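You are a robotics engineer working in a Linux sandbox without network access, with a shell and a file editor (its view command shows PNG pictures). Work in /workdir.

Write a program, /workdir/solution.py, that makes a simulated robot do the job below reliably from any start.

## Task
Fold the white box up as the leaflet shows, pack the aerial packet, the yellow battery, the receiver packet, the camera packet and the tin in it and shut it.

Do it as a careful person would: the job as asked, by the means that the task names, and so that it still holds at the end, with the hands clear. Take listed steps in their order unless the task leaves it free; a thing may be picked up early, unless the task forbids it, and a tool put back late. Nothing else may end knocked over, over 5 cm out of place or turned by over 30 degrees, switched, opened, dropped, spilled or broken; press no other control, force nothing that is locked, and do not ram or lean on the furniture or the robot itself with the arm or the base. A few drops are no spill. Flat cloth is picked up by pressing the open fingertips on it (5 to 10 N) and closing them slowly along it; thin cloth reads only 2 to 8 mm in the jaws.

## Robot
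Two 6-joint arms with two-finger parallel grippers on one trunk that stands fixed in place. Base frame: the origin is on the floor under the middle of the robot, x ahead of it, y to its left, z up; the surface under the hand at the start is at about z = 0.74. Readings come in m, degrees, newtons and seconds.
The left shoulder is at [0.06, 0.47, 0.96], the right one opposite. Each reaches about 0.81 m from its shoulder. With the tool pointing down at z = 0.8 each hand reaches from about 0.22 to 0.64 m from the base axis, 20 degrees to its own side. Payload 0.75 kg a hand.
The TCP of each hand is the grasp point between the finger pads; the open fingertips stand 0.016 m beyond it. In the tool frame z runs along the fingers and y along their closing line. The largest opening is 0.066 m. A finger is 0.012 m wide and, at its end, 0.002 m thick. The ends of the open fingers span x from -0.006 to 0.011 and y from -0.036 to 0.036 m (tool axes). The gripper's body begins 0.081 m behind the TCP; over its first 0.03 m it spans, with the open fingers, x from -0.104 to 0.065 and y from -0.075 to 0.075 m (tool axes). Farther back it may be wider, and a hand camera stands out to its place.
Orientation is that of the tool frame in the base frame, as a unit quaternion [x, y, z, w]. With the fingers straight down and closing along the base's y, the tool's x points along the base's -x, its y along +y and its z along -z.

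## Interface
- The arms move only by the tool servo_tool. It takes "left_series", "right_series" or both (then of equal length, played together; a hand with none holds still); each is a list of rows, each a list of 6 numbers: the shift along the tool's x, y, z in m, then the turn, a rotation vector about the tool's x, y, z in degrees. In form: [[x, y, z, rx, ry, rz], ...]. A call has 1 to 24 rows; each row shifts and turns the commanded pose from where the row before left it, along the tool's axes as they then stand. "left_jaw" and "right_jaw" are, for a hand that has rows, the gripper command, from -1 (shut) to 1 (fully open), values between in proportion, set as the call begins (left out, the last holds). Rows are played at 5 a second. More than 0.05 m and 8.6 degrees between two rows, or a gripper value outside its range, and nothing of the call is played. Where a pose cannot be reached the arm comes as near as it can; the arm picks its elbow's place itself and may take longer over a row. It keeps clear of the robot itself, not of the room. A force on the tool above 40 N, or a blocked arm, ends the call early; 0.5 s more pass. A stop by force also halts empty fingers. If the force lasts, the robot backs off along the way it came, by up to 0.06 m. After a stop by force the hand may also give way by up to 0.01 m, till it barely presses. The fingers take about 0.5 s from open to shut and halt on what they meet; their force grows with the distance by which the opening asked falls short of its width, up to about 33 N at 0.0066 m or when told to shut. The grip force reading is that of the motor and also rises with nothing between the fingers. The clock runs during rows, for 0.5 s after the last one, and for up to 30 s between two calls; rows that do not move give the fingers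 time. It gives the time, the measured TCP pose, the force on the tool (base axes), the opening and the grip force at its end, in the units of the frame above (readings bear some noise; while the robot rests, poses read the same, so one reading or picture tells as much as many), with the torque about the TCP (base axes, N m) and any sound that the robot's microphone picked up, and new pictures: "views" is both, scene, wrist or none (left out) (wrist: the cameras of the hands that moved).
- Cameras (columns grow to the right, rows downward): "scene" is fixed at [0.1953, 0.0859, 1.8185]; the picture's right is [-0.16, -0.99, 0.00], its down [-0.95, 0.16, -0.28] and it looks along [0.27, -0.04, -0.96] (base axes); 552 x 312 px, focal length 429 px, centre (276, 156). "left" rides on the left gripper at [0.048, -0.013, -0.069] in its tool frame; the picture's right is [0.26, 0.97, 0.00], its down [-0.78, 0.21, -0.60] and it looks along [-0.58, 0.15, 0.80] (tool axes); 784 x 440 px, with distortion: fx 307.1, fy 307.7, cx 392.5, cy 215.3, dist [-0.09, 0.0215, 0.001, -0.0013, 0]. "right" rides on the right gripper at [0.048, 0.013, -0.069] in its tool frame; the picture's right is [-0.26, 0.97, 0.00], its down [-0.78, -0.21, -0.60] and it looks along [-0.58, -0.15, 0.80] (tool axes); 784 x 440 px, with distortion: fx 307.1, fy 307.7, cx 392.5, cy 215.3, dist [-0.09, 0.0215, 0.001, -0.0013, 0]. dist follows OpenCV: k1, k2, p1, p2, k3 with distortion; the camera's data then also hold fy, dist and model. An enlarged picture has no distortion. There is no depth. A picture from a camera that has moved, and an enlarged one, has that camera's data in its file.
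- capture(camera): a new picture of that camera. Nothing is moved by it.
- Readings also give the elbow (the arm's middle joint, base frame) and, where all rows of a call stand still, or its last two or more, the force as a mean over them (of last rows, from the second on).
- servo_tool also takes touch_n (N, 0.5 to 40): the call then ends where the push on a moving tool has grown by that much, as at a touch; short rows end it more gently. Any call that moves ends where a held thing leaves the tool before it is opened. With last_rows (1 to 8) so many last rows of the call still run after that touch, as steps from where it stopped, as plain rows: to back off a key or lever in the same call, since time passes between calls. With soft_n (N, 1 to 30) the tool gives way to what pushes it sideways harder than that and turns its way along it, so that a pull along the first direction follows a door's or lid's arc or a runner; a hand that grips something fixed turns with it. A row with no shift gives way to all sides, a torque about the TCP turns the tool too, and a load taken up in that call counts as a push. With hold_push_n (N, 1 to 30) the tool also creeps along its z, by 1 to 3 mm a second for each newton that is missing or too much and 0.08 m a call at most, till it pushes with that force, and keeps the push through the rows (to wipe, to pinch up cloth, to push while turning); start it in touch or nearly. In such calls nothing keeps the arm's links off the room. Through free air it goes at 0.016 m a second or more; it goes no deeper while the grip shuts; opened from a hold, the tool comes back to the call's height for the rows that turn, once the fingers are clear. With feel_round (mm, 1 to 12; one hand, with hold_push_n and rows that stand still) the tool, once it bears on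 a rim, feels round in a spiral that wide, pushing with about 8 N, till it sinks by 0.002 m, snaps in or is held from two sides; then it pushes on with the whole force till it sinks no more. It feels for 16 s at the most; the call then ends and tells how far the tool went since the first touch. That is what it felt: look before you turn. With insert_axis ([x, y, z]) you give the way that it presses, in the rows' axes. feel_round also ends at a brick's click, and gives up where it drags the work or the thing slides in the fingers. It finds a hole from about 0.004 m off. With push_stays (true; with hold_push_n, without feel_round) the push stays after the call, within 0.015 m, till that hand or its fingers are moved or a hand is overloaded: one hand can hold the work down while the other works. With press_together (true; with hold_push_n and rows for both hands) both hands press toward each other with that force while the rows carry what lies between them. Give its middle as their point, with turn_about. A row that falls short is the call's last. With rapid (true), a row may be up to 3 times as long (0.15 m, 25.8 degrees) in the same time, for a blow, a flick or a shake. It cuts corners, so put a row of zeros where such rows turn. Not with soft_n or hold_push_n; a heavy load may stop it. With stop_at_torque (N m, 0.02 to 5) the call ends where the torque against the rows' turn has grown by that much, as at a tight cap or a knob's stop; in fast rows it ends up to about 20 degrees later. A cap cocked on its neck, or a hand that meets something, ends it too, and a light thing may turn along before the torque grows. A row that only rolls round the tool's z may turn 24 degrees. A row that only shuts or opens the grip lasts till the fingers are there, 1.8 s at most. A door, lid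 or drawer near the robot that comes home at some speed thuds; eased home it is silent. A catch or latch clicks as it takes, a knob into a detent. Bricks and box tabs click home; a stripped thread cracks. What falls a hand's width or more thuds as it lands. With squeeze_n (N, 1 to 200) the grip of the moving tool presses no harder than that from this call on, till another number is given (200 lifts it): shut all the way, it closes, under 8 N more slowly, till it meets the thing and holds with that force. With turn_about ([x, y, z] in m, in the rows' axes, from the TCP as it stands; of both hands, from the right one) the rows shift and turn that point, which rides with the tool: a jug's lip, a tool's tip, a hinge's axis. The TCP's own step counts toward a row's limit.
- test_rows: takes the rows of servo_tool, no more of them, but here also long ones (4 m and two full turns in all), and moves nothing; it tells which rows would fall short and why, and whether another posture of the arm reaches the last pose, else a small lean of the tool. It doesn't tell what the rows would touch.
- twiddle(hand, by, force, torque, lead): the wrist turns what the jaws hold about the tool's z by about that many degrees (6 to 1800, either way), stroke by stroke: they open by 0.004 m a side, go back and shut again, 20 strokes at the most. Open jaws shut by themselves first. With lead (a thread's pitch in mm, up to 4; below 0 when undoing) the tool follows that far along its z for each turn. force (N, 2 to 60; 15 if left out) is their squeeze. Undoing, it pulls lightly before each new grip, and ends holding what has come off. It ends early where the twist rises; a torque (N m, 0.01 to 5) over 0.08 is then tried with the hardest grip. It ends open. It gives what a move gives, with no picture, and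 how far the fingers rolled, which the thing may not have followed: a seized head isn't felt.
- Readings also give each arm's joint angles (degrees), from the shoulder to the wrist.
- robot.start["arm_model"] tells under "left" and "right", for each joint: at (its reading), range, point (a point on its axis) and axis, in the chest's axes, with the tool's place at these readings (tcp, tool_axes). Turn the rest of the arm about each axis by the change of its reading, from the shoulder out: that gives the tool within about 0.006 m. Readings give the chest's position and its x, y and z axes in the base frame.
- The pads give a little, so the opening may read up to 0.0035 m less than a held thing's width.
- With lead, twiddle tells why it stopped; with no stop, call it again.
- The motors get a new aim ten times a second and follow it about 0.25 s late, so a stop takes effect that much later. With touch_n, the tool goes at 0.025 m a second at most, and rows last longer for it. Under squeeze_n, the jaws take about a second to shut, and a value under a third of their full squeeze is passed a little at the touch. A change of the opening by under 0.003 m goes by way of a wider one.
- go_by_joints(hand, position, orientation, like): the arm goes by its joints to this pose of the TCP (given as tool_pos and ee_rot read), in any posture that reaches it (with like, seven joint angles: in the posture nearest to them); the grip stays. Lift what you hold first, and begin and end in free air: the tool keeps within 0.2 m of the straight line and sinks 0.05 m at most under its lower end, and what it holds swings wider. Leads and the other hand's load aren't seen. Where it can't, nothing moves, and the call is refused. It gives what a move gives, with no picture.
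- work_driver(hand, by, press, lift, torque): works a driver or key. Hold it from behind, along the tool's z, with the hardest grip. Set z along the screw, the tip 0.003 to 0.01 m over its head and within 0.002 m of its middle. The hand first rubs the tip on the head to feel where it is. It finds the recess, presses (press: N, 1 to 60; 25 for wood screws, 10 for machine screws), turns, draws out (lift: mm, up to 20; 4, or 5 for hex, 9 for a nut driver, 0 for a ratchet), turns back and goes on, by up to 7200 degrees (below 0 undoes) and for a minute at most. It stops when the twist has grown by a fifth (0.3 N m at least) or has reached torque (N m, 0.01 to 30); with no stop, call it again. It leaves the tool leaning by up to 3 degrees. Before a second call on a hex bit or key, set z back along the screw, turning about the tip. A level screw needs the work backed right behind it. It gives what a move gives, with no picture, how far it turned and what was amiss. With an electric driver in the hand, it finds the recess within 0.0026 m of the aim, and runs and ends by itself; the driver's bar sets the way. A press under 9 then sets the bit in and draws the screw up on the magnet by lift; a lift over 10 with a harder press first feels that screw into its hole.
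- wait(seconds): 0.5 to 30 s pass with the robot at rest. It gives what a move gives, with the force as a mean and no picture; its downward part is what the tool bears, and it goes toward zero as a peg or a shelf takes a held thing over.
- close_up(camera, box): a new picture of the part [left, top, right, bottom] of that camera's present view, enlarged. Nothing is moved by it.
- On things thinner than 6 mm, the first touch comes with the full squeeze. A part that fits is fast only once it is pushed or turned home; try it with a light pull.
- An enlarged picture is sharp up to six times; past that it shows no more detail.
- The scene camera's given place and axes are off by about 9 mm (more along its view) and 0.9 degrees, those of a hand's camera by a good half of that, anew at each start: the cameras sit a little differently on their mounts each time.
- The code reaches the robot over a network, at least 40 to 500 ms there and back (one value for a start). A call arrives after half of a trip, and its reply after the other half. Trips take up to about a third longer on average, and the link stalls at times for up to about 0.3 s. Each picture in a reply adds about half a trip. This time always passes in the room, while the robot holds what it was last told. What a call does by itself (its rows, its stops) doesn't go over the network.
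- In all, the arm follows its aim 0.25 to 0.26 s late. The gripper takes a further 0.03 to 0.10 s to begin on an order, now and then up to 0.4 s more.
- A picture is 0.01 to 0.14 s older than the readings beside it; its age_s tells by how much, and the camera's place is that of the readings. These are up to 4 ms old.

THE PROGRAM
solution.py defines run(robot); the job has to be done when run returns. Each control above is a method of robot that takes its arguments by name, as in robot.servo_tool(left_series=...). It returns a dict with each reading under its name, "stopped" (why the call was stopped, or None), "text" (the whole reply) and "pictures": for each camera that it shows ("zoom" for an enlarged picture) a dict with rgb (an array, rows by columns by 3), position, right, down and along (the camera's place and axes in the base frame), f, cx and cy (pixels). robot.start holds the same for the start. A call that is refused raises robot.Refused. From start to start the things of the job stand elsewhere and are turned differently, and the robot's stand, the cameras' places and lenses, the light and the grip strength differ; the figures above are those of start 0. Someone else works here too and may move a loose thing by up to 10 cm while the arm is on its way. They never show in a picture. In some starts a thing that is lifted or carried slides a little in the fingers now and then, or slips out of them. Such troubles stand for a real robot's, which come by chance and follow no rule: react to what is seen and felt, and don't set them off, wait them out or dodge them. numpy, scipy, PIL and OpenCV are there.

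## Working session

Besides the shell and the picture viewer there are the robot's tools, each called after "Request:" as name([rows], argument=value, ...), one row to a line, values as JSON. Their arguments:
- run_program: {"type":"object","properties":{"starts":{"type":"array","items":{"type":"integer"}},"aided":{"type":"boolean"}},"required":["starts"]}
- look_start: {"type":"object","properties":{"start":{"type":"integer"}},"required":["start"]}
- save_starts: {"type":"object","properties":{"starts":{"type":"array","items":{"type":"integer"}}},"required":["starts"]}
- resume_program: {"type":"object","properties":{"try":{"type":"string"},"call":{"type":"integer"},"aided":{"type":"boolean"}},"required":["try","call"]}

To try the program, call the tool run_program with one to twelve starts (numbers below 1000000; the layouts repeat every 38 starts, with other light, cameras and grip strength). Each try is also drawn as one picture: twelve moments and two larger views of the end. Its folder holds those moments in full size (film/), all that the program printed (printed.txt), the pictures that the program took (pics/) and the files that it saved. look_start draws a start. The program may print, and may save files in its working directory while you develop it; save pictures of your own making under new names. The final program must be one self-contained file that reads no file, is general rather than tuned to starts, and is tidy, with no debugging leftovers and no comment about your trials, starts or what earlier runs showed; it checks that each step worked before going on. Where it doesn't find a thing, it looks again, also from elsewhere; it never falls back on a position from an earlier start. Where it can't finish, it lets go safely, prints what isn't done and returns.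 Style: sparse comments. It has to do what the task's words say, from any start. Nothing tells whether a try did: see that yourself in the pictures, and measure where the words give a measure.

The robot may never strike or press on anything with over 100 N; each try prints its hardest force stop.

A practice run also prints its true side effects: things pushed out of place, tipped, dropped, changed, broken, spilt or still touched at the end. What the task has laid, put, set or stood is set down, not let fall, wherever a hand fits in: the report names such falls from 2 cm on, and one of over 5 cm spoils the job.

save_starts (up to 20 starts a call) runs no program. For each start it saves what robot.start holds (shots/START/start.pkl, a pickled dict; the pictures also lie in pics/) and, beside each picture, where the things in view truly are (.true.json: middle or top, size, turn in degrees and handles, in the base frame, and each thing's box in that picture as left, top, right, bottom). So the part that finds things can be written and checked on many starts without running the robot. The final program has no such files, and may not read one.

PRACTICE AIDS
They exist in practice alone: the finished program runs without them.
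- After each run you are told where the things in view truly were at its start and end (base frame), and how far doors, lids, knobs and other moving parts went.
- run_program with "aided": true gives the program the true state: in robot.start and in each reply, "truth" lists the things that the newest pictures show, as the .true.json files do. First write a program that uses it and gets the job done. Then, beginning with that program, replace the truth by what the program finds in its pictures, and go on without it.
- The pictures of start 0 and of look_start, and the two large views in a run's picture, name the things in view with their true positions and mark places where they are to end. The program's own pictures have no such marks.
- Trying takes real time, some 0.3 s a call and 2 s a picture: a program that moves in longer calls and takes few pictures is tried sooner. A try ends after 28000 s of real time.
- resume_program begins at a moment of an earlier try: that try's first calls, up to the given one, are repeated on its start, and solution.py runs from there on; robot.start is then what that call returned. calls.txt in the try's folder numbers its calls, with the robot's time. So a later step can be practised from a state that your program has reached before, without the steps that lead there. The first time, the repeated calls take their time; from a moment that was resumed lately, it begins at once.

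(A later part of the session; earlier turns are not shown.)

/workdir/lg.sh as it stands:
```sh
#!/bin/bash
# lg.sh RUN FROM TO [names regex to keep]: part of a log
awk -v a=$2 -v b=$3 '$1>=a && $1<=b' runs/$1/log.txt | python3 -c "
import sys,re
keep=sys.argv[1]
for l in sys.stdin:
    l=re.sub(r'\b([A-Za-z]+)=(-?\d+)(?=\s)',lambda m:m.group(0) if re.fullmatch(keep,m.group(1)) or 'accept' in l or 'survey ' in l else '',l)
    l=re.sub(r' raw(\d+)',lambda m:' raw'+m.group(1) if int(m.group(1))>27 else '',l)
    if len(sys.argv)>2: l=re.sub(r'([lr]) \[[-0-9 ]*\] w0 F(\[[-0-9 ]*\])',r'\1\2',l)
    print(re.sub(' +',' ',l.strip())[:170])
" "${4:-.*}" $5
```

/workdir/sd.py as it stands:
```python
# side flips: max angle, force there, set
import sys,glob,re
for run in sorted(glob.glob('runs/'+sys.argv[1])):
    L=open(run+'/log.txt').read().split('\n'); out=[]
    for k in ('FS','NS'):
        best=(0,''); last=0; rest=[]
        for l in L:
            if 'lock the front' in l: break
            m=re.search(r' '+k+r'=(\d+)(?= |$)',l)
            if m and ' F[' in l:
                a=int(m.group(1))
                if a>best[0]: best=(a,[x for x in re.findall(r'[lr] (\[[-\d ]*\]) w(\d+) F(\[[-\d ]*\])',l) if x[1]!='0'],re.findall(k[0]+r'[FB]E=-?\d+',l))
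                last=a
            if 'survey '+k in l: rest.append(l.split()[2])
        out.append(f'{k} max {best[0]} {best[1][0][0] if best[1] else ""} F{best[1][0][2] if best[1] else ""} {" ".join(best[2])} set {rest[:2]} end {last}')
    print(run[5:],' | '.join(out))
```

```bash
cd /workdir; ./lg.sh 062_start5 1080 1120 'back|lid|flap'; echo; ./lg.sh 062_start22 812 852 'back|lid|flap'
```

```text
1080 shot r attempt/check/top_view true flap=52
1080 accept 0.61 131 place [396.4 -66.3 -1. ] err [ 1.4 -2.3 -0. ]
1080 == shut the lid
1081 CK stage
1082 CK ensure
1084 r [25 -17 114] w0 F[5 4 -2]
1085 r [29 -14 16] w0 F[-0 0 2]
1086 r [24 -17 3] w0 F[1 -2 20]
1087 r [24 -17 4] w0 F[1 -1 24]
1087 hold r [24 -17 4] down 16 [1 -1 24]
1089 l [-1 289 65] w66 F[1 -0 2] | r [24 -17 4] w0 F[0 -1 23] flap=52
1091 shot l attempt/lift/look true flap=52
1091 accept 0.85 53 place [396.7 -66.5 -0.9] err [ 1.7 -2.5 0.1]
1092 l [-0 256 7] w66 F[-3 4 2] | r [24 -17 4] w0 F[1 0 21] flap=70
1093 l [0 254 9] w66 F[3 -1 -1] | r [24 -17 4] w0 F[1 1 23] flap=73
1094 l [1 256 7] w66 F[0 -0 2] | r [24 -17 4] w0 F[1 1 22] flap=71
1095 l [2 255 6] w66 F[-3 3 3] | r [24 -17 4] w0 F[2 1 21] flap=70
1096 l [1 255 5] w66 F[-3 4 4] | r [24 -17 4] w0 F[3 0 26] flap=70
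1097 l [2 251 5] w66 F[-6 18 8] | r [24 -17 4] w0 F[-1 -6 22] flap=81
1098 l [1 251 5] w66 F[-0 14 -3] | r [24 -17 4] w0 F[-1 -9 25] flap=82
1099 l [1 250 16] w66 F[-1 11 -1] | r [24 -17 4] w0 F[1 -3 24] lid=3 flap=79
1100 l [2 249 27] w66 F[0 9 -1] | r [24 -17 4] w0 F[1 -4 26] lid=5 flap=75
1101 l [2 247 39] w66 F[-1 11 -2] | r [24 -17 4] w0 F[2 -5 26] raw28 lid=8 flap=72
1102 l [1 245 49] w66 F[-1 9 -2] | r [23 -17 3] w0 F[3 -4 26] raw28 lid=10 flap=68
1103 l [2 241 60] w66 F[-1 12 1] | r [23 -17 3] w0 F[1 -6 26] raw28 lid=14 flap=65
1104 l [2 238 70] w66 F[-2 11 1] | r [23 -17 3] w0 F[0 -5 26] lid=17 flap=62
1105 l [2 233 79] w66 F[-1 11 0] | r [23 -17 3] w0 F[1 -4 24] lid=23 flap=58
1106 l [2 224 90] w66 F[0 6 -0] | r [23 -17 3] w0 F[1 -5 24] lid=27 flap=55
1106 pry lid (10, 30) True turned 33 push 5 lid=27 flap=55
1107 l [-1 143 149] w66 F[-1 1 -3] | r [24 -17 4] w0 F[2 -4 22] lid=56 flap=52
1108 l [-1 272 166] w66 F[-0 -1 -3] | r [23 -17 4] w0 F[5 4 22] flap=52
1109 l [-1 291 59] w0 F[-3 -0 1] | r [24 -17 4] w0 F[5 3 21] lid=21 flap=52
1110 !! stopped in row 5 (right hand): the force on the tool passed its limit at 40 N (the readings are from
1110 Trying again: stopped in row 5 (right hand): the force on the tool passed its limit at 40 N (the readings are from after the stop); the commanded pose is now the mea
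1116 r [5 -28 186] w66 F[-4 -5 -2] lid=22 flap=52
1118 shot r survey/<genexpr>/top_view true lid=22 flap=52
1118 accept 0.68 140 place [399.3 -75.9 -2.4] err [ 1.3 -3.9 -0.4] back=0 lid=21(22) flap=49(52)
1118 survey back=0 lid=21(22) flap=49(52)

812 shot r attempt/check/top_view true flap=54
812 accept 0.66 139 place [396.9 -60.8 -1.1] err [-0.1 4.2 0.9]
812 == shut the lid
813 CK stage
814 CK ensure
816 r [26 -12 117] w0 F[3 4 -1]
817 r [24 -9 10] w0 F[-1 -1 2]
818 r [26 -11 4] w0 F[-2 -2 12]
819 r [27 -11 5] w0 F[-0 1 20]
820 r [27 -11 5] w0 F[1 3 22]
820 hold r [27 -11 5] down 23 [1 3 22]
822 l [-1 290 67] w66 F[1 -0 2] | r [26 -11 4] w0 F[1 3 23] flap=54
824 shot l attempt/lift/look true flap=54
824 accept 0.84 51 place [396.9 -61. -0.9] err [-0.1 4. 1.1]
825 l [1 255 8] w66 F[-3 4 1] | r [26 -11 4] w0 F[-0 2 22] flap=71
826 l [-1 256 6] w66 F[5 -2 -2] | r [26 -11 4] w0 F[1 2 24] flap=70
827 l [-1 256 6] w66 F[2 -2 -1] | r [26 -11 4] w0 F[1 2 23] flap=68
828 l [-0 256 6] w66 F[-5 5 5] | r [27 -10 5] w0 F[0 2 21] flap=69
829 l [-0 256 6] w66 F[-6 8 7] | r [26 -11 4] w0 F[1 2 20] flap=69
830 l [0 255 6] w66 F[-8 7 11] | r [27 -11 5] w0 F[1 3 26] flap=69
831 l [-0 251 6] w66 F[-1 13 3] | r [26 -11 5] w0 F[-2 -7 30] raw30 flap=79
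832 l [-0 251 7] w66 F[1 14 -4] | r [27 -11 5] w0 F[-1 -7 26] flap=81
833 l [-0 250 15] w66 F[1 9 -4] | r [26 -11 4] w0 F[-1 -4 25] lid=2 flap=79
834 l [-0 250 24] w66 F[-2 9 -2] | r [26 -11 4] w0 F[-2 -5 25] lid=5 flap=76
835 l [-0 247 38] w66 F[-1 10 -3] | r [26 -11 4] w0 F[-3 -6 24] lid=8 flap=72
836 l [0 244 49] w66 F[-1 12 -2] | r [26 -11 4] w0 F[-3 -6 24] lid=11 flap=69
837 l [-0 241 59] w66 F[-1 11 -1] | r [26 -11 4] w0 F[-0 -4 23] lid=13 flap=66
838 l [0 238 70] w66 F[-2 13 -0] | r [26 -11 4] w0 F[-1 -4 24] lid=16 flap=62
839 l [0 233 79] w66 F[1 10 -0] | r [27 -12 4] w0 F[-3 -7 24] lid=20 flap=59
840 l [-0 225 90] w66 F[1 10 1] | r [27 -12 4] w0 F[-4 -7 25] lid=30 flap=58
840 pry lid (10, 30) True turned 33 push 6 lid=30 flap=58
841 l [-3 142 148] w66 F[1 -1 -2] | r [26 -11 5] w0 F[-3 -6 24] lid=57 flap=54
842 l [-3 272 162] w66 F[0 -0 -4] | r [26 -11 5] w0 F[-3 -3 23] flap=54
843 l [2 290 62] w0 F[-2 1 1] | r [27 -11 4] w0 F[-4 -2 24] lid=23 flap=54
844 !! stopped in row 5 (right hand): the force on the tool passed its limit at 40 N (the readings are from
844 Trying again: stopped in row 5 (right hand): the force on the tool passed its limit at 40 N (the readings are from after the stop); the commanded pose is now the meas
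850 r [12 -35 192] w66 F[-4 -4 -2] lid=23 flap=54
852 shot r survey/<genexpr>/top_view true lid=23 flap=54
852 accept 0.47 103 place [400.4 -53.4 -2.9] err [-0.6 20.6 -0.9] back=-1 lid=18(23) flap=48(54)
852 survey back=-1 lid=18(23) flap=48(54) <<<
```

```bash
cd /workdir; n=$(grep "shut the lid" runs/062_start16/log.txt | awk '{print $1}'); ./lg.sh 062_start16 $((n+22)) $((n+45)) 'back|lid|flap'; ls runs/062_start5 runs/062_start5/film | head -40
```

```text
907 l [2 239 68] w66 F[-1 12 0] | r [24 -7 5] w0 F[-1 -4 26] lid=15 flap=62
908 l [2 234 78] w66 F[-2 11 0] | r [24 -7 5] w0 F[1 -5 26] lid=19 flap=59
909 l [1 226 89] w66 F[-1 7 -1] | r [24 -7 5] w0 F[-0 -5 27] lid=27 flap=54
909 pry lid (10, 30) True turned 33 push 5 lid=27 flap=54
910 l [-0 144 148] w66 F[1 0 -1] | r [25 -6 5] w0 F[0 -5 23] lid=56 flap=51
911 l [-2 272 165] w66 F[0 -1 -3] | r [25 -7 5] w0 F[1 0 23] flap=51
912 l [-0 290 62] w0 F[-4 -0 2] | r [24 -6 5] w0 F[1 1 24] lid=22 flap=51
914 l [3 122 6] w0 F[-5 8 6] | r [27 -13 5] w0 F[1 -5 25] back=8 lid=75
915 l [3 120 13] w0 F[-5 15 3] | r [27 -13 4] w0 F[-0 -8 27] raw28 back=15 lid=63
916 l [4 111 30] w0 F[-7 16 7] | r [28 -13 5] w0 F[-1 -9 25] back=39 lid=35
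917 l [4 99 41] w0 F[-6 12 10] | r [28 -14 5] w0 F[-2 -9 24] raw28 back=59 lid=35
918 l [2 148 19] w0 F[3 -3 -4] | r [28 -14 5] w0 F[0 -7 27] raw28 back=25 lid=36
919 r [26 -5 100] w0 F[1 -1 -3] back=26 lid=36
921 r [10 -36 193] w66 F[1 0 -3] back=26 lid=36 flap=50
923 shot r survey/<genexpr>/top_view true back=26 lid=36 flap=50
923 accept 0.43 76 place [409.7 -72.1 -0.5] err [-2.3 5.9 0.5] back=23(26) lid=40(36) flap=48(50)
923 survey back=23(26) lid=40(36) flap=48(50)
924 CK ensure
926 r [-1 -126 105] w0 F[4 1 -1] back=26 lid=36
927 r [1 -84 45] w0 F[-4 -4 2] back=26 lid=37
928 l [-1 175 53] w66 F[1 -0 1] back=26 lid=34 flap=50
929 l [0 126 52] w66 F[-3 4 3] | r [-1 -83 41] w0 F[0 -1 2] back=40 lid=55
930 l [0 110 55] w66 F[-3 5 5] | r [0 -84 40] w0 F[3 -1 -3] back=49 lid=57
runs/062_start5:
calls.txt
film
film.png
log.txt
pics
printed.txt
shots.pkl
solution.py

runs/062_start5/film:
00_0s.png
01_50s.png
02_100s.png
03_157s.png
04_250s.png
05_386s.png
06_530s.png
07_687s.png
08_847s.png
09_1045s.png
10_1287s.png
11_1537s.png
```

```bash
cd /workdir; n=$(grep "lock the front" runs/062_start18/log.txt | awk '{print $1}'); awk -v a=$n '$1>=a && $1<=434' runs/062_start18/log.txt | grep -E "roll|pry|latch|survey|shot|accept|slide|hold" | cut -c1-190; ./lg.sh 062_start18 $((n+4)) $((n+40)) 'front|rim|inner' h
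```

```text
 337 shot l survey/<genexpr>/top_view true NS=83 NFE=91 NBE=88 FS=86 FFE=86 FBE=87
 337   accept 0.54 130 place [403.6 -67.    0.6] err [ 0.6 -3.  -1.4] NS=83(83) NBE=88(88)
 337 survey NS=83(83) NBE=88(88) 
 346 hold l [-2 45 7] down 12 [-3 7 20]
 351 shot r stand_up/get_under/look true NS=83 NFE=91 NBE=88 FFE=86 FBE=87
 351   accept 1.00 47 place [405.4 -67.3   0.6] err [ 1.4 -3.3 -1.4] front=1(0) rim=-0(-0) inner=-0(0)
 365 pry front (13, 35) False turned 31 push 15 rim=15 inner=-1 NS=83 NFE=91 NBE=88 FFE=86 FBE=87
 368 shot r stand_up/get_under/look true rim=15 inner=-1 NS=83 NBE=88 FS=86 FFE=86 FBE=87
 368   accept 0.85 47 place [406.1 -68.8   0.6] err [ 2.1 -2.8 -1.4] front=1(0) rim=14(15) inner=-1(-1)
 372 roll 46/39/9 s83,0 e91,86 r29 g0 m[1 -2] L[1 -1] F[-5 6]
 374 roll 63/36/8 s83,0 e91,86 r28 g-0 m[-0 -1] L[3 -2] F[-2 -1]
 375 roll 76/35/8 s83,0 e91,88 r28 g-1 m[-1 -2] L[3 -3] F[-4 5]
 377 roll 86/28/4 s83,0 e91,89 r29 g-1 m[-0 1] L[4 0] F[-3 1]
 380 roll 90/32/6 s83,0 e92,91 r27 g-0 m[-1 -2] L[-1 -4] F[-1 1]
 383 roll 91/42/9 s83,0 e99,103 r21 g-1 m[2 0] L[3 -4] F[-6 3]
 384 roll 92/52/10 s83,0 e103,108 r22 g-1 m[0 -2] L[3 -5] F[-5 4]
 385 roll 92/61/10 s83,0 e101,106 r22 g-1 m[-1 -3] L[3 -7] F[-4 6]
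 386 roll 92/59/27 s84,0 e102,107 r23 g-1 m[1 -3] L[3 -9] F[-9 15]
 387 roll 92/59/34 s84,0 e101,106 r25 g-1 m[2 -6] L[6 -12] F[-12 22]
 388 roll 91/53/50 s85,0 e100,104 r31 g-0 m[-2 -11] L[4 -16] F[-12 24]
 391 roll 86/48/95 s88,0 e89,89 r51 g-5 m[-2 15] L[-2 11] F[-1 -7]
 395 roll 88/54/86 s86,0 e89,89 r30 g1 m[-0 -12] L[-4 -10] F[3 -1]
 423 latch False front=90 rim=60 inner=115 NS=88 NFE=90 NBE=88 FFE=90 FBE=87
 427 roll 89/52/110 s88,0 e90,90 r30 g4 m[3 -2] L[-1 -8] F[3 3]
 428 roll 86/49/94 s88,0 e89,89 r31 g3 m[1 2] L[-0 -7] F[5 -2]
 429 roll 72/40/78 s88,0 e88,88 r29 g1 m[0 -0] L[0 -7] F[2 1]
 434 shot r survey/<genexpr>/top_view true front=53 rim=36 inner=72 NS=86 NFE=88 NBE=88 FS=86 FBE=87
 434   accept 0.51 92 place [412.1 -63.1   4.3] err [ 0.1 -3.1 -0.7] front=54(53) rim=43(36) inner=62(72)
 434 survey front=54(53) rim=43(36) inner=62(72) <<<
 434 slide [412.1 -63.1   4.3] -> [398. -67.   0.]
341 r[-0 0 -3]
344 l[-3 5 1]
345 l[-3 3 2]
346 l[-3 7 20]
346 hold l [-2 45 7] down 12 [-3 7 20]
348 l[-3 7 19] | r [-1 -157 113] w66 F[-3 -3 0]
349 l[-2 7 18] | r [0 -153 36] w66 F[0 0 1]
351 shot r stand_up/get_under/look true
351 accept 1.00 47 place [405.4 -67.3 0.6] err [ 1.4 -3.3 -1.4] front=1(0) rim=-0(-0) inner=-0(0)
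352 l[-2 5 21] | r [0 -156 9] w66 F[-5 -1 1]
353 l[-2 5 21] | r [1 -153 9] w66 F[1 0 3]
354 l[-2 5 20] | r [1 -153 6] w66 F[1 0 3]
355 l[-1 4 20] | r [1 -153 6] w66 F[-0 -2 8]
356 l[-2 9 19] | r [1 -150 6] w66 F[-5 -19 7]
357 l[-3 11 21] | r [1 -150 6] w66 F[-3 -15 -3]
358 l[-3 9 19] | r [1 -149 10] w66 F[1 -12 -5] front=2
359 l[-2 9 21] | r [1 -149 17] w66 F[1 -13 -4] front=4 rim=3 inner=2
360 l[-3 10 20] | r [1 -148 24] w66 F[-1 -12 -5] front=5 rim=6 inner=6
361 l[-3 9 21] | r [1 -145 33] w66 F[-1 -13 -4] front=6 rim=10 inner=9
362 l[-2 11 22] | r [1 -142 40] w66 F[-1 -13 -1] front=7 rim=14 inner=13
363 l[-1 10 20] | r [1 -137 46] w66 F[-1 -12 0] front=7 rim=21 inner=14
364 l[-1 10 20] | r [1 -129 54] w66 F[2 -7 -3] front=6 rim=34 inner=14
365 l[-0 11 18] | r [-7 -112 59] w66 F[-1 -1 -3] rim=15 inner=-1
365 pry front (13, 35) False turned 31 push 15 rim=15 inner=-1
366 l[0 1 22] | r [-1 -155 70] w66 F[0 -0 -3] rim=15 inner=-1
368 shot r stand_up/get_under/look true rim=15 inner=-1
368 accept 0.85 47 place [406.1 -68.8 0.6] err [ 2.1 -2.8 -1.4] front=1(0) rim=14(15) inner=-1(-1)
369 l[1 1 22] | r[-4 -1 3] rim=15 inner=-1
370 l[1 1 21] | r[-4 -1 2] rim=15 inner=-1
371 l[-2 5 24] | r[-0 -5 -1] front=23 rim=42 inner=11
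372 l[-1 6 23] | r [2 -135 53] w56 F[-4 -5 6] front=46 rim=39 inner=9
372 roll 46/39/9 s83,0 e91,86 r29 g0 m[1 -2] L[1 -1] F[-5 6]
373 l[-1 7 22] | r [2 -117 57] w56 F[-0 -4 1] front=60 rim=38 inner=9
374 l[-2 8 22] | r [2 -114 58] w56 F[1 -2 -1] front=63 rim=36 inner=8
374 roll 63/36/8 s83,0 e91,86 r28 g-0 m[-0 -1] L[3 -2] F[-2 -1]
375 l[-1 6 23] | r [1 -98 59] w56 F[-2 -4 5] front=76 rim=35 inner=8
375 roll 76/35/8 s83,0 e91,88 r28 g-1 m[-1 -2] L[3 -3] F[-4 5]
376 l[0 9 22] | r [-1 -81 56] w48 F[-2 -2 2] front=85 rim=28 inner=5
377 l[-1 7 19] | r [-0 -78 59] w48 F[-2 -3 1] front=86 rim=28 inner=4
377 roll 86/28/4 s83,0 e91,89 r29 g-1 m[-0 1] L[4 0] F[-3 1]
```

```bash
cd /workdir; for s in 2 26 14 16 19 21 23 25 35 5 22; do echo "== $s"; n=$(grep "lock the front" runs/062_start$s/log.txt | awk '{print $1}'); m=$(grep "fold the wings" runs/062_start$s/log.txt | awk '{print $1}'); awk -v a=$n -v b=$m '$1>=a && $1<=b' runs/062_start$s/log.txt | grep -E "pry" | cut -c1-100;  awk -v a=$n -v b=$m '$1>=a && $1<=b' runs/062_start$s/log.txt | grep -E " roll " | awk '{printf "%s ", $3} END {print ""}'; done
```

```text
== 2
 549 pry front (13, 35) False turned 15 push 9 front=1 rim=-1 NFE=92 NBE=89 FS=86 FFE=88 FBE=88
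 564 pry front (15, 35) False turned 16 push 12 front=1 rim=-1 NFE=92 NBE=89 FS=86 FFE=88 FBE=88
 578 pry front (11, 35) False turned 16 push 9 front=1 NFE=92 NBE=89 FS=86 FFE=88 FBE=88
 594 pry front (17, 35) False turned 17 push 13 front=7 rim=30 inner=14 NFE=92 NBE=89 FS=86 FFE=88 F
49/33/9 67/30/8 79/29/7 85/26/6 91/28/6 91/38/10 91/47/12 91/64/11 91/85/10 88/94/11 88/98/19 88/98/34 88/97/54 
== 26
 511 pry front (13, 35) False turned 26 push 13 front=10 rim=34 inner=14 NS=83 NFE=89 NBE=87 FFE=87 
50/31/7 68/28/6 79/27/6 85/25/4 91/29/6 91/37/9 91/53/10 91/63/12 91/64/29 91/77/34 88/91/32 88/97/35 89/97/56 
== 14
 382 pry front (13, 35) False turned 20 push 10 front=1 rim=-1 inner=-1 NS=84 NFE=88 NBE=89 FS=87 FF
 398 pry front (15, 35) False turned 27 push 16 front=1 rim=15 inner=-1 NS=84 NFE=88 NBE=89 FS=87 FF
47/38/8 65/33/7 76/33/7 86/27/4 90/29/4 90/38/8 91/50/10 91/65/10 91/71/16 91/89/21 89/98/25 89/98/38 89/97/57 
== 16
 441 pry front (13, 35) False turned 19 push 10 front=1 rim=-1 inner=-1 NS=85 NFE=89 NBE=86 FS=86 FF
 457 pry front (15, 35) False turned 15 push 12 front=1 rim=-1 inner=-1 NS=85 NFE=88 NBE=86 FS=86 FF
 475 pry front (11, 35) False turned 29 push 14 front=13 rim=35 inner=14 NS=85 NFE=88 NBE=86 FS=86 F
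50/32/7 69/28/6 81/27/5 87/25/4 91/31/6 91/41/10 91/51/11 90/65/11 88/92/10 89/96/10 88/98/20 88/98/36 89/98/50 
== 19
 407 pry front (13, 35) False turned 14 push 10 front=1 rim=-1 inner=-1 NS=86 NFE=92 NBE=88 FS=86 FF
 423 pry front (15, 35) False turned 19 push 12 front=1 rim=-1 inner=-1 NS=86 NFE=92 NBE=88 FS=86 FF
 437 pry front (11, 35) False turned 14 push 8 front=1 NS=86 NFE=92 NBE=88 FS=86 FFE=84 FBE=88
 453 pry front (17, 35) False turned 20 push 13 front=8 rim=35 inner=13 NS=86 NFE=92 NBE=88 FS=86 FF
49/36/8 66/34/7 80/31/6 86/28/4 90/32/6 91/43/9 91/55/10 91/66/10 91/79/11 91/82/15 91/98/18 91/98/36 89/97/51 
== 21
 303 pry front (13, 35) False turned 18 push 8 front=1 rim=-1 inner=-1 NS=84 NFE=91 NBE=88 FFE=87 FB
 320 pry front (15, 35) False turned 25 push 15 front=9 rim=42 inner=13 NS=84 NFE=91 NBE=88 FS=86 FF
46/38/8 61/37/8 76/33/7 85/29/5 91/32/6 91/40/8 92/51/10 91/63/10 91/86/8 91/87/11 91/98/14 91/99/33 90/98/53 
== 23
 341 pry front (13, 35) False turned 24 push 13 front=8 rim=38 inner=14 NS=85 NFE=89 NBE=86 FFE=86 F
53/30/6 69/28/6 80/27/5 86/25/4 91/27/5 91/39/9 91/52/10 90/66/10 91/83/10 91/89/12 90/98/21 90/98/32 88/97/54 
== 25
 352 pry front (13, 35) False turned 14 push 8 front=1 rim=-1 NS=85 NFE=88 NBE=89 FFE=86 FBE=86
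 366 pry front (15, 35) False turned 17 push 13 front=1 rim=-1 inner=-1 NS=85 NFE=88 NBE=89 FFE=86 F
 381 pry front (11, 35) False turned 16 push 8 front=1 rim=-1 inner=-1 NS=85 NFE=88 NBE=89 FFE=86 FB
 396 pry front (17, 35) False turned 12 push 13 front=1 rim=-1 inner=-1 NS=85 NFE=88 NBE=89 FFE=86 F
 426 pry front (13, 35) False turned 13 push 10 front=1 NS=85 NFE=88 NBE=89 FFE=86 FBE=86
 440 pry front (15, 35) False turned 17 push 12 front=1 rim=-1 inner=-1 NS=85 NFE=88 NBE=89 FFE=86 F
 458 pry front (11, 35) False turned 30 push 15 front=15 rim=37 inner=14 NS=85 NFE=88 NBE=89 FFE=86 
51/33/7 70/30/6 80/29/6 87/26/4 91/32/6 91/41/10 91/50/10 91/69/9 91/71/18 90/87/24 87/94/20 88/97/37 89/97/58 
== 35
 387 pry front (13, 35) False turned 30 push 16 front=12 rim=40 inner=13 NS=83 NFE=90 NBE=90 FFE=88 
50/33/7 65/33/7 81/30/5 85/26/4 90/32/6 91/42/9 91/54/10 91/64/10 90/82/11 91/88/12 91/98/21 90/98/35 90/98/53 
== 5
 452 pry front (13, 35) False turned 20 push 11 front=1 rim=-1 NS=84 NFE=87 NBE=87 FS=84 FFE=85 FBE=
 468 pry front (15, 35) False turned 24 push 15 front=14 rim=35 inner=12 NS=84 NFE=87 NBE=87 FS=84 F
50/33/7 66/32/7 79/29/6 85/27/4 91/30/5 91/39/9 91/49/10 91/61/11 91/66/17 91/78/22 91/98/21 90/98/38 90/98/54 
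== 22
 423 pry front (13, 35) False turned 25 push 12 front=5 rim=39 inner=15 NS=84 NFE=89 NBE=90 FS=86 FF
47/39/9 63/37/8 80/33/7 87/26/4 90/31/6 91/40/8 92/52/10 91/66/11 91/88/7 89/93/9 88/98/18 88/97/36 90/98/51 
```

```bash
cd /workdir; ./lg.sh 062_start25 338 397 'front|rim|inner' h | cut -c1-110
```

```text
338 l[-3 4 20] | r [0 -155 114] w66 F[-3 -1 -1]
339 l[-2 5 19] | r [2 -158 33] w66 F[0 0 0]
341 shot r stand_up/get_under/look true
341 accept 1.00 44 place [411.4 -71. 2.3] err [2.4 3. 0.3] front=0(0) rim=-0(-0) inner=-0(0)
342 l[-3 4 19] | r [-3 -153 12] w66 F[-0 -1 2]
343 l[-1 5 21] | r [1 -153 9] w66 F[-3 -2 2]
344 l[-0 3 20] | r [0 -154 6] w66 F[-0 0 2]
345 l[-0 2 20] | r [1 -154 5] w66 F[-3 -2 1]
346 l[-1 6 22] | r [-0 -150 5] w66 F[-5 -16 8]
347 l[-2 10 23] | r [0 -149 5] w66 F[-0 -14 -3]
348 l[-1 10 23] | r [-0 -150 9] w66 F[1 -12 -3] front=3
349 l[-1 8 22] | r [0 -149 16] w66 F[-1 -14 -3] front=4 rim=3 inner=3
350 l[-1 9 22] | r [1 -148 23] w66 F[-2 -13 -2] front=4 rim=6 inner=6
351 l[-1 8 21] | r [0 -146 30] w66 F[-1 -14 0] front=6 rim=10 inner=9
352 l[-1 7 20] | r [-5 -129 40] w66 F[-1 -1 -3] front=1 rim=-1
352 pry front (13, 35) False turned 14 push 8 front=1 rim=-1
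353 l[-1 3 22] | r [-1 -156 51] w66 F[0 1 -4] front=1 rim=-1
355 shot r stand_up/get_under/look true front=1 rim=-1
355 accept 0.92 47 place [412.8 -71.1 2.3] err [2.8 2.9 0.3] front=0(1) rim=1(-1) inner=-1(-0)
356 l[-1 2 21] | r [2 -152 14] w66 F[-2 -2 2] front=1 rim=-1
357 l[0 3 22] | r [-1 -156 8] w66 F[1 0 2] front=1 rim=-1
358 l[-0 2 21] | r [-0 -154 6] w66 F[-3 -2 2] front=1 rim=-1
359 l[-0 -0 20] | r [-0 -154 5] w66 F[-1 -1 6] front=1 rim=-1
360 l[-0 6 21] | r [1 -149 6] w66 F[-6 -14 8] front=1 rim=-1
361 l[-0 9 23] | r [1 -149 5] w66 F[-2 -12 -1] front=1 rim=-1
362 l[-0 6 23] | r [1 -149 10] w66 F[0 -14 -4] front=3
363 l[-0 8 20] | r [1 -149 18] w66 F[0 -13 -4] front=3 rim=4 inner=4
364 l[-2 10 22] | r [1 -146 25] w66 F[-2 -16 -0] front=4 rim=8 inner=8
365 l[-2 11 22] | r [1 -143 34] w66 F[-0 -14 -0] front=4 rim=13 inner=13
366 l[2 6 16] | r [-6 -123 42] w66 F[1 0 -3] front=1 rim=-1 inner=-1
366 pry front (15, 35) False turned 17 push 13 front=1 rim=-1 inner=-1
367 l[-1 2 25] | r [-1 -156 54] w66 F[0 1 -2] front=1 rim=-1 inner=-1
369 shot r stand_up/get_under/look true front=1 rim=-1 inner=-1
369 accept 0.90 47 place [413.6 -71.4 2.4] err [3.6 3.6 0.4] front=0(1) rim=1(-1) inner=-1(-1)
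370 l[-1 2 24] | r [-0 -156 10] w66 F[-2 -1 2] front=1 rim=-1 inner=-1
371 l[-0 2 25] | r [2 -154 10] w66 F[-3 -3 1] front=1 rim=-1 inner=-1
372 l[-1 3 25] | r [-0 -154 7] w66 F[0 1 2] front=1 rim=-1 inner=-1
373 l[-0 3 25] | r [1 -152 6] w66 F[-3 -2 2] front=1 rim=-1 inner=-1
374 l[0 2 24] | r [1 -152 5] w66 F[-0 -2 6] front=1 rim=-1 inner=-1
375 l[-1 8 22] | r [2 -149 5] w66 F[-3 -14 3] front=1 rim=-1 inner=-1
376 l[0 9 25] | r [2 -149 5] w66 F[1 -12 -2] front=1 rim=-1 inner=-1
377 l[-1 7 26] raw28 | r [2 -149 12] w66 F[-0 -11 -4] front=3 rim=1 inner=1
378 l[-1 7 25] | r [2 -148 19] w66 F[0 -12 -3] front=4 rim=4 inner=4
379 l[1 7 24] | r [2 -147 26] w66 F[-1 -11 -2] front=6 rim=6 inner=6
380 l[1 6 25] | r [2 -144 33] w66 F[-0 -12 -2] front=7 rim=10 inner=9
381 l[-0 4 23] | r [-2 -127 43] w66 F[1 0 -3] front=1 rim=-1 inner=-1
381 pry front (11, 35) False turned 16 push 8 front=1 rim=-1 inner=-1
382 l[-1 3 26] | r [-1 -154 54] w66 F[1 0 -3] front=1 rim=-1 inner=-1
384 shot r stand_up/get_under/look true front=1 rim=-1 inner=-1
384 accept 0.89 47 place [413.5 -71.1 2.5] err [ 3.5 2.9 -0.5] front=-0(1) rim=2(-1) inner=-1(-1)
385 l[-1 0 24] | r [-0 -155 12] w66 F[1 -0 1] front=1 rim=-1 inner=-1
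386 l[0 1 26] | r [2 -153 11] w66 F[-4 -1 1] front=1 rim=-1 inner=-1
387 l[0 -0 25] | r [1 -153 8] w66 F[0 -0 2] front=1 rim=-1 inner=-1
388 l[-1 -0 24] | r [2 -154 6] w66 F[-3 -2 3] front=1 rim=-1 inner=-1
389 l[1 -0 24] | r [2 -154 5] w66 F[-5 -3 7] front=1 rim=-1 inner=-1
390 l[1 2 25] | r [3 -150 5] w66 F[-6 -14 7] front=1 rim=-1 inner=-1
391 l[1 5 25] | r [3 -149 6] w66 F[-2 -11 -3] front=1 rim=-1 inner=-1
392 l[-0 9 25] | r [3 -149 6] w66 F[-1 -16 -3] front=1 rim=-1 inner=-1
393 l[0 9 25] | r [3 -149 12] w66 F[0 -18 -4] front=4
394 l[0 9 24] | r [3 -147 19] w66 F[-1 -16 -3] front=4 rim=4 inner=4
395 l[1 7 19] | r [4 -146 27] w66 F[-1 -16 -1] front=3 rim=9 inner=9
396 l[3 7 18] | r [-3 -129 36] w66 F[-0 -0 -3] front=1 rim=-1 inner=-1
396 pry front (17, 35) False turned 12 push 13 front=1 rim=-1 inner=-1
397 l[0 1 26] | r [2 -155 50] w66 F[0 0 -3] front=1 rim=-1 inner=-1
```

```bash
cd /workdir; awk '$1>=905 && $1<=1080' runs/062_start5/log.txt | grep -v -E "shot|CK" | sed -E 's/ (NS|FS|NFE|FFE|NBE|FBE|NW|FW|front|rim|inner|flap)=-?[0-9]+//g' | cut -c1-200
```

```text
 905     r [-53 -340 99] w66 F[4 1 -0] raw5
 907   things yel [358 -400]159 e[1 -5]-1
 909     r [-34 -334 81] w66 F[-3 -1 2] raw4
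 915   lower None miss [-0 0 -0] F [-4 -1 2] w66 at [360 -401 763]
 923   lower None miss [-3 1 0] F [1 1 2] w29 at [451 -90 766]
 925     r [58 -25 93] w37 F[1 1 -3] raw3
 927     r [60 -43 99] w66 F[4 4 -2] raw6
 929   accept 0.64 113 place [397.2 -67.3  -0.7] err [ 1.2 -3.3  0.3] 
 929   things yel [453 -90]88 e[1 0]-1
 929 transfer yellow battery True [56 -22 14]
 934   things rec [639 425]83 e[5 -5]1 | cam [468 411]157 e[5 -4]-0
 936     l [236 497 84] w66 F[-11 2 2] raw14
 938 !! stopped in row 1 (left hand): the force on the tool passed its limit at 44 N (the readings are from 
 938   lower stopped in row 1 (left hand): the force on the tool passed its limit at 44 N (the readings are from after the stop); the commanded pose is now the measured one miss [11 -4 60] F [-4 -1 -0
 938 Trying again: the receiver packet was not gripped
 944   things cam [468 412]157 e[5 -3]-0
 947   things cam [468 412]157 e[5 -3]0
 950   things rec [639 426]82 e[5 -4]-0 | cam [469 412]157 e[6 -3]-0
 953   things rec [639 426]84 e[5 -4]2 | cam [467 412]157 e[4 -3]-0
 955     l [235 499 82] w66 F[-7 2 0] raw9
 958 !! stopped in row 2 (left hand): the force on the tool passed its limit at 40 N (the readings are from 
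 958   lower stopped in row 2 (left hand): the force on the tool passed its limit at 40 N (the readings are from after the stop); the commanded pose is now the measured one miss [10 -2 50] F [5 -2 -0]
 958 Trying again: the receiver packet was not gripped
 964   things cam [468 412]157 e[5 -3]-0
 967   things cam [468 411]157 e[5 -4]0
 970   things rec [639 427]81 e[5 -3]-1 | cam [468 413]157 e[5 -2]-0
 973   things rec [639 425]83 e[5 -5]1 | cam [468 411]157 e[5 -4]-0
 975     l [235 498 83] w66 F[-4 1 0] raw4
 980   lower None miss [0 1 1] F [9 -2 -2] w66 at [639 425 764]
 991   lower None miss [-1 -0 2] F [4 -7 0] w36 at [341 -95 767]
 993     l [-55 -32 89] w45 F[-1 1 -2] raw3
 995     l [-44 6 103] w66 F[-5 8 -1] raw11
 997   accept 0.58 53 place [393.8 -66.4  -1.1] err [-1.2 -2.4 -0.1] 
 997   things aer [391 -69]89 e[1 -4]-1 | rec [340 -97]88 e[0 -5]-0 | tin [521 -343]44 e[1 -8]-59
 997 transfer receiver packet True [-53 -31 13]
1001   things cam [469 412]157 e[6 -3]-0
1003     l [65 479 81] w66 F[-5 1 2] raw5
1009   lower None miss [0 1 0] F [1 -0 2] w66 at [472 411 763]
1018   lower None miss [2 1 0] F [-3 5 1] w35 at [338 -32 766]
1020     l [-55 36 93] w43 F[-1 1 -2] raw3
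1022     l [-39 60 106] w66 F[5 -7 0] raw9
1024   accept 0.47 73 place [394.5 -67.1  -0.8] err [-0.5 -3.1  0.2] 
1024   things aer [391 -69]89 e[1 -4]-1 | rec [340 -97]88 e[-0 -5]0 | cam [339 -29]88 e[0 -4]-1 | tin [519 -343]35 e[-1 -8]-68
1024 transfer camera packet True [-56 37 14]
1029   things tin [522 -339]23 e[2 -4]-80
1031     r [132 -271 81] w66 F[1 0 2] raw3
1037   lower None miss [-0 0 0] F [-0 1 2] w66 at [523 -339 763]
1038 Trying again: the tin was not gripped
1043     r [116 -283 102] w66 F[-4 -1 0] raw5
1045   things 
1048   things 
1051   things aer [393 -69]88 e[3 -4]-2 | yel [454 -91]89 e[3 -1]-0 | tin [591 -403]86 e[1 -8]-17
1054   things tin [591 -400]-1 e[1 -5]76
1056     r [200 -330 81] w66 F[3 0 1] raw4
1062   lower None miss [-1 1 -1] F [2 -0 1] w66 at [592 -400 763]
1071   lower None miss [-1 1 0] F [-3 -4 2] w41 at [451 -24 766]
1073     r [57 45 92] w50 F[1 1 -2] raw2
1075     r [56 19 100] w66 F[6 7 -1] raw10
1077   accept 0.67 100 place [397.3 -66.6  -0.8] err [ 2.3 -2.6  0.2] 
1077   things cam [341 -27]89 e[2 -2]-0 | tin [451 -24]129 e[1 -2]-65
1077 transfer tin True [54 43 14]
1080   accept 0.61 131 place [396.4 -66.3  -1. ] err [ 1.4 -2.3 -0. ] 
1080 == shut the lid t=1380
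```

```bash
cd /workdir; for s in 2 26 25; do echo "== $s"; grep -E "==|transfer|draw_near|slide|Trying" runs/062_start$s/log.txt | cut -c1-90 | tr '\n' ';' | sed -E 's/ +/ /g'; echo; done
```

```text
== 2
 0 == find the blank and the things t=0; 45 == make room for the folding t=72; 50 shot l <genexpr>/transfer/close_look true ; 53 shot l <genexpr>/transfer/close_look true ; 67 shot l <genexpr>/transfer/close_look true ; 70 shot l <genexpr>/transfer/close_look true ; 84 shot l <genexpr>/transfer/close_look true ; 87 shot l <genexpr>/transfer/close_look true ; 101 shot l <genexpr>/transfer/close_look true ; 104 shot l <genexpr>/transfer/close_look true ; 138 shot l <genexpr>/transfer/close_look true ; 138 transfer receiver packet True [-116 401 10]; 142 shot r <genexpr>/transfer/close_look true ; 151 Trying again: the tin was not gripped; 157 shot r <genexpr>/transfer/close_look true ; 160 shot r <genexpr>/transfer/close_look true ; 166 shot r <genexpr>/transfer/close_look true ; 189 shot r <genexpr>/transfer/close_look true ; 189 transfer tin True [-61 -337 11]; 189 == fold the sides up t=310; 191 slide [436.6 -65.2 -2.5] -> [398. -67. 0.]; 206 shot r station/slide/top_view true ; 400 == turn the ears in t=648; 402 slide [409.8 -65.8 3.6] -> [398. -67. 0.]; 417 shot r station/slide/top_view true NS=86 NFE=-10 FS=85 FFE=-8; 463 slide [411.2 -67.4 3.3] -> [398. -67. 0.]; 478 shot r station/slide/top_view true NS=86 NFE=92 FS=85 FFE=88; 523 == lock the front wall t=891; 643 == fold the wings up t=1097; 645 slide [416.6 -61.6 4.5] -> [398. -67. 0.]; 660 shot r station/slide/top_view true front=90 rim=82 inner=97 NS=89 NFE=90 FS=89 FFE=90; 722 slide [413.3 -62.8 4.2] -> [398. -67. 0.]; 737 shot r station/slide/top_view true front=90 rim=82 inner=97 NS=89 NFE=90 FS=89 FFE=90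; 737 slide [411.6 -51.1 2.7] -> [398. -67. 0.]; 750 shot r station/slide/top_view true front=90 rim=82 inner=97 NS=89 NFE=90 FS=89 FFE=90; 872 == fold the flap up t=1459; 874 slide [400. -80.7 -1. ] -> [398. -67. 0.]; 888 shot r station/slide/top_view true front=90 rim=82 inner=97 NS=89 NFE=90 NW=92 FS=89 ;1009 == pack the things t=1662;1017 shot l pack_one/transfer/close_look true front=90 rim=82 inner=97 flap=53 NS=89 NFE=9;1039 shot l pack_one/transfer/close_look true front=90 rim=82 inner=97 NS=89 NFE=90 NBE=88;1039 transfer aerial packet True [-6 -1 14];1045 shot r pack_one/transfer/close_look true front=90 rim=82 inner=97 flap=53 NW=92 FFE=9;1068 shot r pack_one/transfer/close_look true front=90 rim=82 inner=97 flap=53 NS=89 NFE=9;1068 transfer yellow battery True [56 -22 14];1073 shot l pack_one/transfer/close_look true front=90 rim=82 inner=97 flap=53 NFE=90 NW=9;1096 shot l pack_one/transfer/close_look true front=90 rim=82 inner=97 NS=89 NFE=90 NBE=88;1096 transfer receiver packet True [-53 -32 13];1100 shot l pack_one/transfer/close_look true front=90 rim=82 inner=97 flap=53 NFE=90 FFE=;1124 shot l pack_one/transfer/close_look true front=90 rim=82 inner=97 NS=90 NFE=90 NBE=88;1124 transfer camera packet True [-53 36 14];1129 shot r pack_one/transfer/close_look true front=90 rim=82 inner=97 flap=53 NFE=90 NW=9;1151 shot r pack_one/transfer/close_look true front=90 rim=82 inner=97 NS=90 NBE=88 FS=89 ;1151 transfer tin True [56 42 14];1157 == shut the lid t=1913;
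== 26
 0 == find the blank and the things t=0; 40 == make room for the folding t=49; 45 shot r <genexpr>/transfer/close_look true ; 68 shot r <genexpr>/transfer/close_look true ; 68 transfer yellow battery True [264 -95 10]; 72 shot l <genexpr>/transfer/close_look true ; 95 shot l <genexpr>/transfer/close_look true ; 95 transfer aerial packet True [-21 524 11]; 98 shot l <genexpr>/transfer/close_look true ; 101 shot l <genexpr>/transfer/close_look true ; 124 shot l <genexpr>/transfer/close_look true ; 127 shot l <genexpr>/transfer/close_look true ; 130 transfer receiver packet True [-103 572 10]; 133 shot l <genexpr>/transfer/close_look true ; 154 shot l <genexpr>/transfer/close_look true ; 154 transfer camera packet True [-150 469 11]; 154 == fold the sides up t=186; 156 slide [ 294.3 -150.4 -22.9] -> [345. -67. 0.]; 177 shot r station/slide/top_view true ; 238 slide [342.1 -70.8 -3.7] -> [399. -67. 0.]; 255 shot r station/slide/top_view true FS=87 FFE=-12; 309 == turn the ears in t=397; 311 slide [397.9 -69.8 1. ] -> [362.2 -67. 0. ]; 327 shot r station/slide/top_view true NS=85 NFE=-8 FS=87 FFE=-12; 327 slide [368.4 -67.9 0.8] -> [362.2 -67. 0. ]; 339 shot r station/slide/top_view true NS=85 NFE=-8 FS=87 FFE=-12; 363 slide [369.3 -70.4 0.2] -> [398. -67. 0.]; 378 shot r station/slide/top_view true NS=85 NFE=-8 FS=86 FFE=87; 402 slide [397.8 -71.7 0.1] -> [361.9 -67. 0. ]; 418 shot r station/slide/top_view true NS=83 NFE=89 FS=86 FFE=87; 443 slide [368.4 -65.3 1.2] -> [398. -67. 0.]; 458 shot r station/slide/top_view true NS=83 NFE=89 FS=87 FFE=87; 482 == lock the front wall t=668; 563 == fold the wings up t=779; 675 slide [404.3 -55.9 4.5] -> [398. -67. 0.]; 690 shot r station/slide/top_view true front=90 rim=80 inner=99 NS=89 FS=89 FFE=90; 742 == fold the flap up t=993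; 839 == pack the things t=1098; 847 shot l pack_one/transfer/close_look true front=90 rim=80 inner=99 flap=52 NW=92 FFE=9; 870 shot l pack_one/transfer/close_look true front=90 rim=80 inner=99 NS=89 NBE=86 FS=89 ; 870 transfer aerial packet True [-11 -3 14]; 876 shot r pack_one/transfer/close_look true front=90 rim=80 inner=99 flap=52 NW=92 FFE=9; 899 shot r pack_one/transfer/close_look true front=90 rim=80 inner=99 flap=52 NS=89 FS=89; 899 transfer yellow battery True [54 -21 14]; 904 shot l pack_one/transfer/close_look true front=90 rim=80 inner=99 flap=52 NS=89 FS=89; 907 shot l pack_one/transfer/close_look true front=90 rim=80 inner=99 flap=52 NS=89 NW=92; 929 shot l pack_one/transfer/close_look true front=90 rim=80 inner=99 NS=89 NFE=90 NBE=86; 929 transfer receiver packet True [-53 -32 13]; 933 shot l pack_one/transfer/close_look true front=90 rim=80 inner=99 flap=52 NS=89 NW=92; 955 shot l pack_one/transfer/close_look true front=90 rim=80 inner=99 NS=89 NFE=90 NBE=86; 955 transfer camera packet True [-54 39 14]; 960 shot r pack_one/transfer/close_look true front=90 rim=80 flap=52 NBE=86 NW=92 FBE=86 ; 976 shot r pack_one/transfer/close_look true flap=52 NBE=86 NW=92 FBE=86 FW=96; 976 transfer tin True [-16 -433 11]; 980 shot r pack_one/transfer/close_look true front=90 rim=80 flap=52 NBE=86 NW=92 FBE=86 ;1002 shot r pack_one/transfer/close_look true front=90 rim=80 inner=99 NFE=90 NBE=86 FS=89;1002 transfer tin True [56 40 14];1008 == shut the lid t=1318;
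== 25
 0 == find the blank and the things t=0; 40 == make room for the folding t=58; 44 shot l <genexpr>/transfer/close_look true ; 65 shot l <genexpr>/transfer/close_look true ; 65 transfer aerial packet True [214 453 11]; 65 == fold the sides up t=94; 67 slide [ 396.1 -145.9 11. ] -> [398. -67. 0.]; 86 shot r station/slide/top_view true ; 86 slide [397. -82.3 2.5] -> [398. -67. 0.]; 99 shot r station/slide/top_view true ; 228 == turn the ears in t=342; 326 == lock the front wall t=526; 399 Trying again: the front wall did not lift; 506 == fold the wings up t=794; 508 slide [413.4 -63.1 5.1] -> [398. -67. 0.]; 523 shot r station/slide/top_view true front=90 rim=80 inner=99 NS=89 NFE=90 NBE=88 FS=89; 573 slide [407. -66.3 3.6] -> [398. -67. 0.]; 588 shot r station/slide/top_view true front=90 rim=80 inner=99 NS=89 NFE=90 FS=89 FFE=90; 660 == fold the flap up t=1023; 731 == pack the things t=1118; 739 shot l pack_one/transfer/close_look true front=90 rim=80 inner=99 flap=52 NFE=90 FFE=; 760 shot l pack_one/transfer/close_look true front=90 rim=80 inner=99 NS=89 NFE=90 NBE=88; 760 transfer aerial packet True [-9 -0 14]; 766 shot r pack_one/transfer/close_look true flap=52 NBE=88 NW=94 FBE=86 FW=92; 788 shot r pack_one/transfer/close_look true front=90 rim=80 inner=99 flap=52 NS=89 NFE=9; 788 transfer yellow battery True [55 -22 14]; 793 shot l pack_one/transfer/close_look true front=90 rim=80 inner=99 flap=52 NS=89 NFE=9; 796 shot l pack_one/transfer/close_look true front=90 rim=80 inner=99 flap=52 NS=89 NFE=9; 802 shot l pack_one/transfer/close_look true front=90 rim=80 inner=99 flap=52 NS=89 NFE=9; 805 shot l pack_one/transfer/close_look true front=90 rim=80 inner=99 flap=52 NS=89 NFE=9; 811 shot l pack_one/transfer/close_look true front=90 rim=80 inner=99 flap=52 NS=89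 NFE=9; 814 shot l pack_one/transfer/close_look true front=90 rim=80 inner=99 flap=52 NS=89 NFE=9; 820 shot l pack_one/transfer/close_look true front=90 rim=80 inner=99 flap=52 NS=89 NFE=9; 823 shot l pack_one/transfer/close_look true front=90 rim=80 inner=99 flap=52 NS=89 NFE=9; 851 shot l pack_one/transfer/close_look true front=90 rim=80 inner=99 NS=89 NFE=90 NBE=88; 851 transfer receiver packet True [-54 -29 13]; 855 shot l pack_one/transfer/close_look true front=90 rim=80 inner=99 flap=52 NFE=90 NW=9; 876 shot l pack_one/transfer/close_look true front=90 rim=80 inner=99 NS=89 NFE=90 NBE=88; 876 transfer camera packet True [-54 35 14]; 881 shot r pack_one/transfer/close_look true front=90 rim=80 inner=99 flap=52 NFE=90 NW=9; 904 shot r pack_one/transfer/close_look true front=90 rim=80 inner=99 NFE=90 NBE=88 FS=89; 904 transfer tin True [55 43 14]; 910 == shut the lid t=1393;
```

```bash
cd /workdir; cat pr.py; python3 pr.py '062*'; python3 sd.py '062*'; sed -n '936,939p' runs/062_start5/calls.txt | cut -c1-400
```

```text
# pry outcomes per panel: pr.py RUNGLOB
import sys,glob,re,collections
for run in sorted(glob.glob('runs/'+sys.argv[1])):
    out=collections.OrderedDict()
    for l in open(run+'/log.txt'):
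        m=re.search(r'pry ([a-z ]+) \((\d+), ([\d.]+|np\S*)\) (\w+) turned (-?\d+)',l)
        if m: out.setdefault(m.group(1),[]).append(m.group(5)+'*'*(m.group(4)=='True'))
    print(run[5:].replace('_start',':'),' | '.join(''.join(w[0] for w in k.split()).upper()*(' ' in k)+k*(' ' not in k)+' '+','.join(v) for k,v in out.items()))
062:14 FS 20*,20* | NS 17,23*,21* | front 20,27 | FW 20*,23* | NW 21*,23* | flap 10,21*,22* | lid 32*
062:16 FS 26*,21* | NS 14,12,13,15,10,22*,21* | front 19,15,29 | FW 23*,25* | NW 13,22*,20* | flap 14,26*,23* | lid 33*
062:18 FS 23*,22* | NS 23*,20* | front 31
062:19 FS 14,20*,23* | NS 23*,24* | front 14,19,14,20 | FW 26*,23* | NW 21*,22* | flap 7,21*,20* | lid 33*
062:2 FS 16,26*,20* | NS 10,13,15,17,21*,20* | front 15,16,16,17 | FW 18,21*,24* | NW 12,10,7,9,22*,21* | flap 12,12,14,8,21*,23* | lid 32*
062:21 FS 23*,22* | NS 22* | front 18,25 | FW 23*,20* | NW 23*,22* | flap 16,20*,22* | lid 33*
062:22 FS 21*,20* | NS 19,21*,24* | front 25 | FW 22*,25* | NW 23*,25* | flap 21*,22* | lid 33*
062:23 FS 21*,21* | NS 24*,23* | front 24 | FW 21*,26*,21* | NW 21*,20* | flap 22*,22* | lid 33*
062:25 FS 20*,23* | NS 14,12,23*,23* | front 14,17,16,12,13,17,30 | FW 21*,22* | NW 13,20*,22* | flap 8,23*,23* | lid 34*
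062:26 FS 23*,27* | NS 21*,21* | front 26 | FW 15,16,16,20*,22* | NW 22*,22* | flap 10,10,14,24*,22* | lid 33*
062:35 FS 17,27* | NS 23* | front 30 | FW 22*,24* | NW 20* | flap 12,15,14,18,20* | lid 32*
062:5 FS 15,21*,26* | NS 16,17,22*,22* | front 20,24 | FW 23*,22* | NW 22*,22* | flap 13,12,11,10,11,14,14,22*,23* | lid 33*
062_start14 FS max 143 [44 -27 40] F[9 3 7] FFE=-20 FBE=-20 set ['FS=87(87)', 'FS=85(86)'] end 87 | NS max 143 [-43 -24 39] F[-6 2 6] NFE=-18 NBE=-18 set ['NS=85(86)', 'NS=84(85)'] end 84
062_start16 FS max 143 [43 -26 42] F[7 2 8] FFE=-20 FBE=-20 set ['FS=87(87)', 'FS=86(87)'] end 86 | NS max 143 [-45 -25 39] F[-6 -0 8] NFE=-18 NBE=-18 set ['NS=85(86)', 'NS=84(85)'] end 85
062_start18 FS max 142 [44 -28 41] F[7 2 7] FFE=-16 FBE=-16 set ['FS=85(86)', 'FS=85(85)'] end 86 | NS max 142 [-45 -23 39] F[-5 1 7] NFE=-15 NBE=-15 set ['NS=85(85)', 'NS=85(86)'] end 83
062_start19 FS max 143 [43 -26 41] F[7 2 6] FFE=-18 FBE=-18 set ['FS=86(87)', 'FS=86(87)'] end 86 | NS max 143 [-45 -24 37] F[-6 -0 8] NFE=-19 NBE=-19 set ['NS=85(86)', 'NS=85(86)'] end 94
062_start2 FS max 141 [44 -28 42] F[6 1 5] FFE=-14 FBE=-14 set ['FS=85(86)', 'FS=85(85)'] end 86 | NS max 144 [-44 -23 39] F[-4 5 4] NFE=-21 NBE=-21 set ['NS=86(86)', 'NS=86(86)'] end 94
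062_start21 FS max 142 [44 -25 41] F[8 3 5] FFE=-15 FBE=-15 set ['FS=86(86)', 'FS=85(85)'] end 86 | NS max 142 [-45 -25 37] F[-10 -4 9] NFE=-13 NBE=-13 set ['NS=85(86)', 'NS=85(86)'] end 84
062_start22 FS max 143 [44 -26 42] F[3 -0 7] FFE=-19 FBE=-19 set ['FS=85(86)', 'FS=85(86)'] end 86 | NS max 143 [-42 -24 40] F[-4 3 3] NFE=-17 NBE=-17 set ['NS=85(86)', 'NS=84(85)'] end 84
062_start23 FS max 142 [43 -27 42] F[8 1 6] FFE=-16 FBE=-16 set ['FS=86(86)', 'FS=85(86)'] end 86 | NS max 143 [-45 -25 38] F[-5 2 5] NFE=-18 NBE=-18 set ['NS=85(86)', 'NS=85(86)'] end 85
062_start25 FS max 143 [44 -26 40] F[2 -1 7] FFE=-18 FBE=-18 set ['FS=86(87)', 'FS=86(87)'] end 86 | NS max 142 [-44 -21 40] F[-11 -5 11] NFE=-12 NBE=-12 set ['NS=85(86)', 'NS=85(86)'] end 85
062_start26 FS max 144 [42 -26 42] F[6 2 7] FFE=-22 FBE=-21 set ['FS=86(87)', 'FS=85(86)'] end 87 | NS max 142 [-46 -23 38] F[-4 -0 6] NBE=-16 set ['NS=85(86)', 'NS=82(83)'] end 83
062_start35 FS max 143 [44 -28 40] F[3 -0 7] FFE=-18 FBE=-18 set ['FS=85(86)', 'FS=85(86)'] end 86 | NS max 139 [-43 -22 39] F[-5 2 4] NFE=-10 NBE=-10 set ['NS=83(84)', 'NS=82(82)'] end 83
062_start5 FS max 140 [44 -26 42] F[4 -1 6] FFE=-11 FBE=-11 set ['FS=84(84)', 'FS=84(85)'] end 84 | NS max 144 [-45 -25 38] F[-5 4 5] NFE=-21 NBE=-21 set ['NS=86(86)', 'NS=85(86)'] end 84
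936 1200.3 s servo_tool
937 1201.8 s servo_tool
938 1202.9 s servo_tool
939 1204.2 s servo_tool
```

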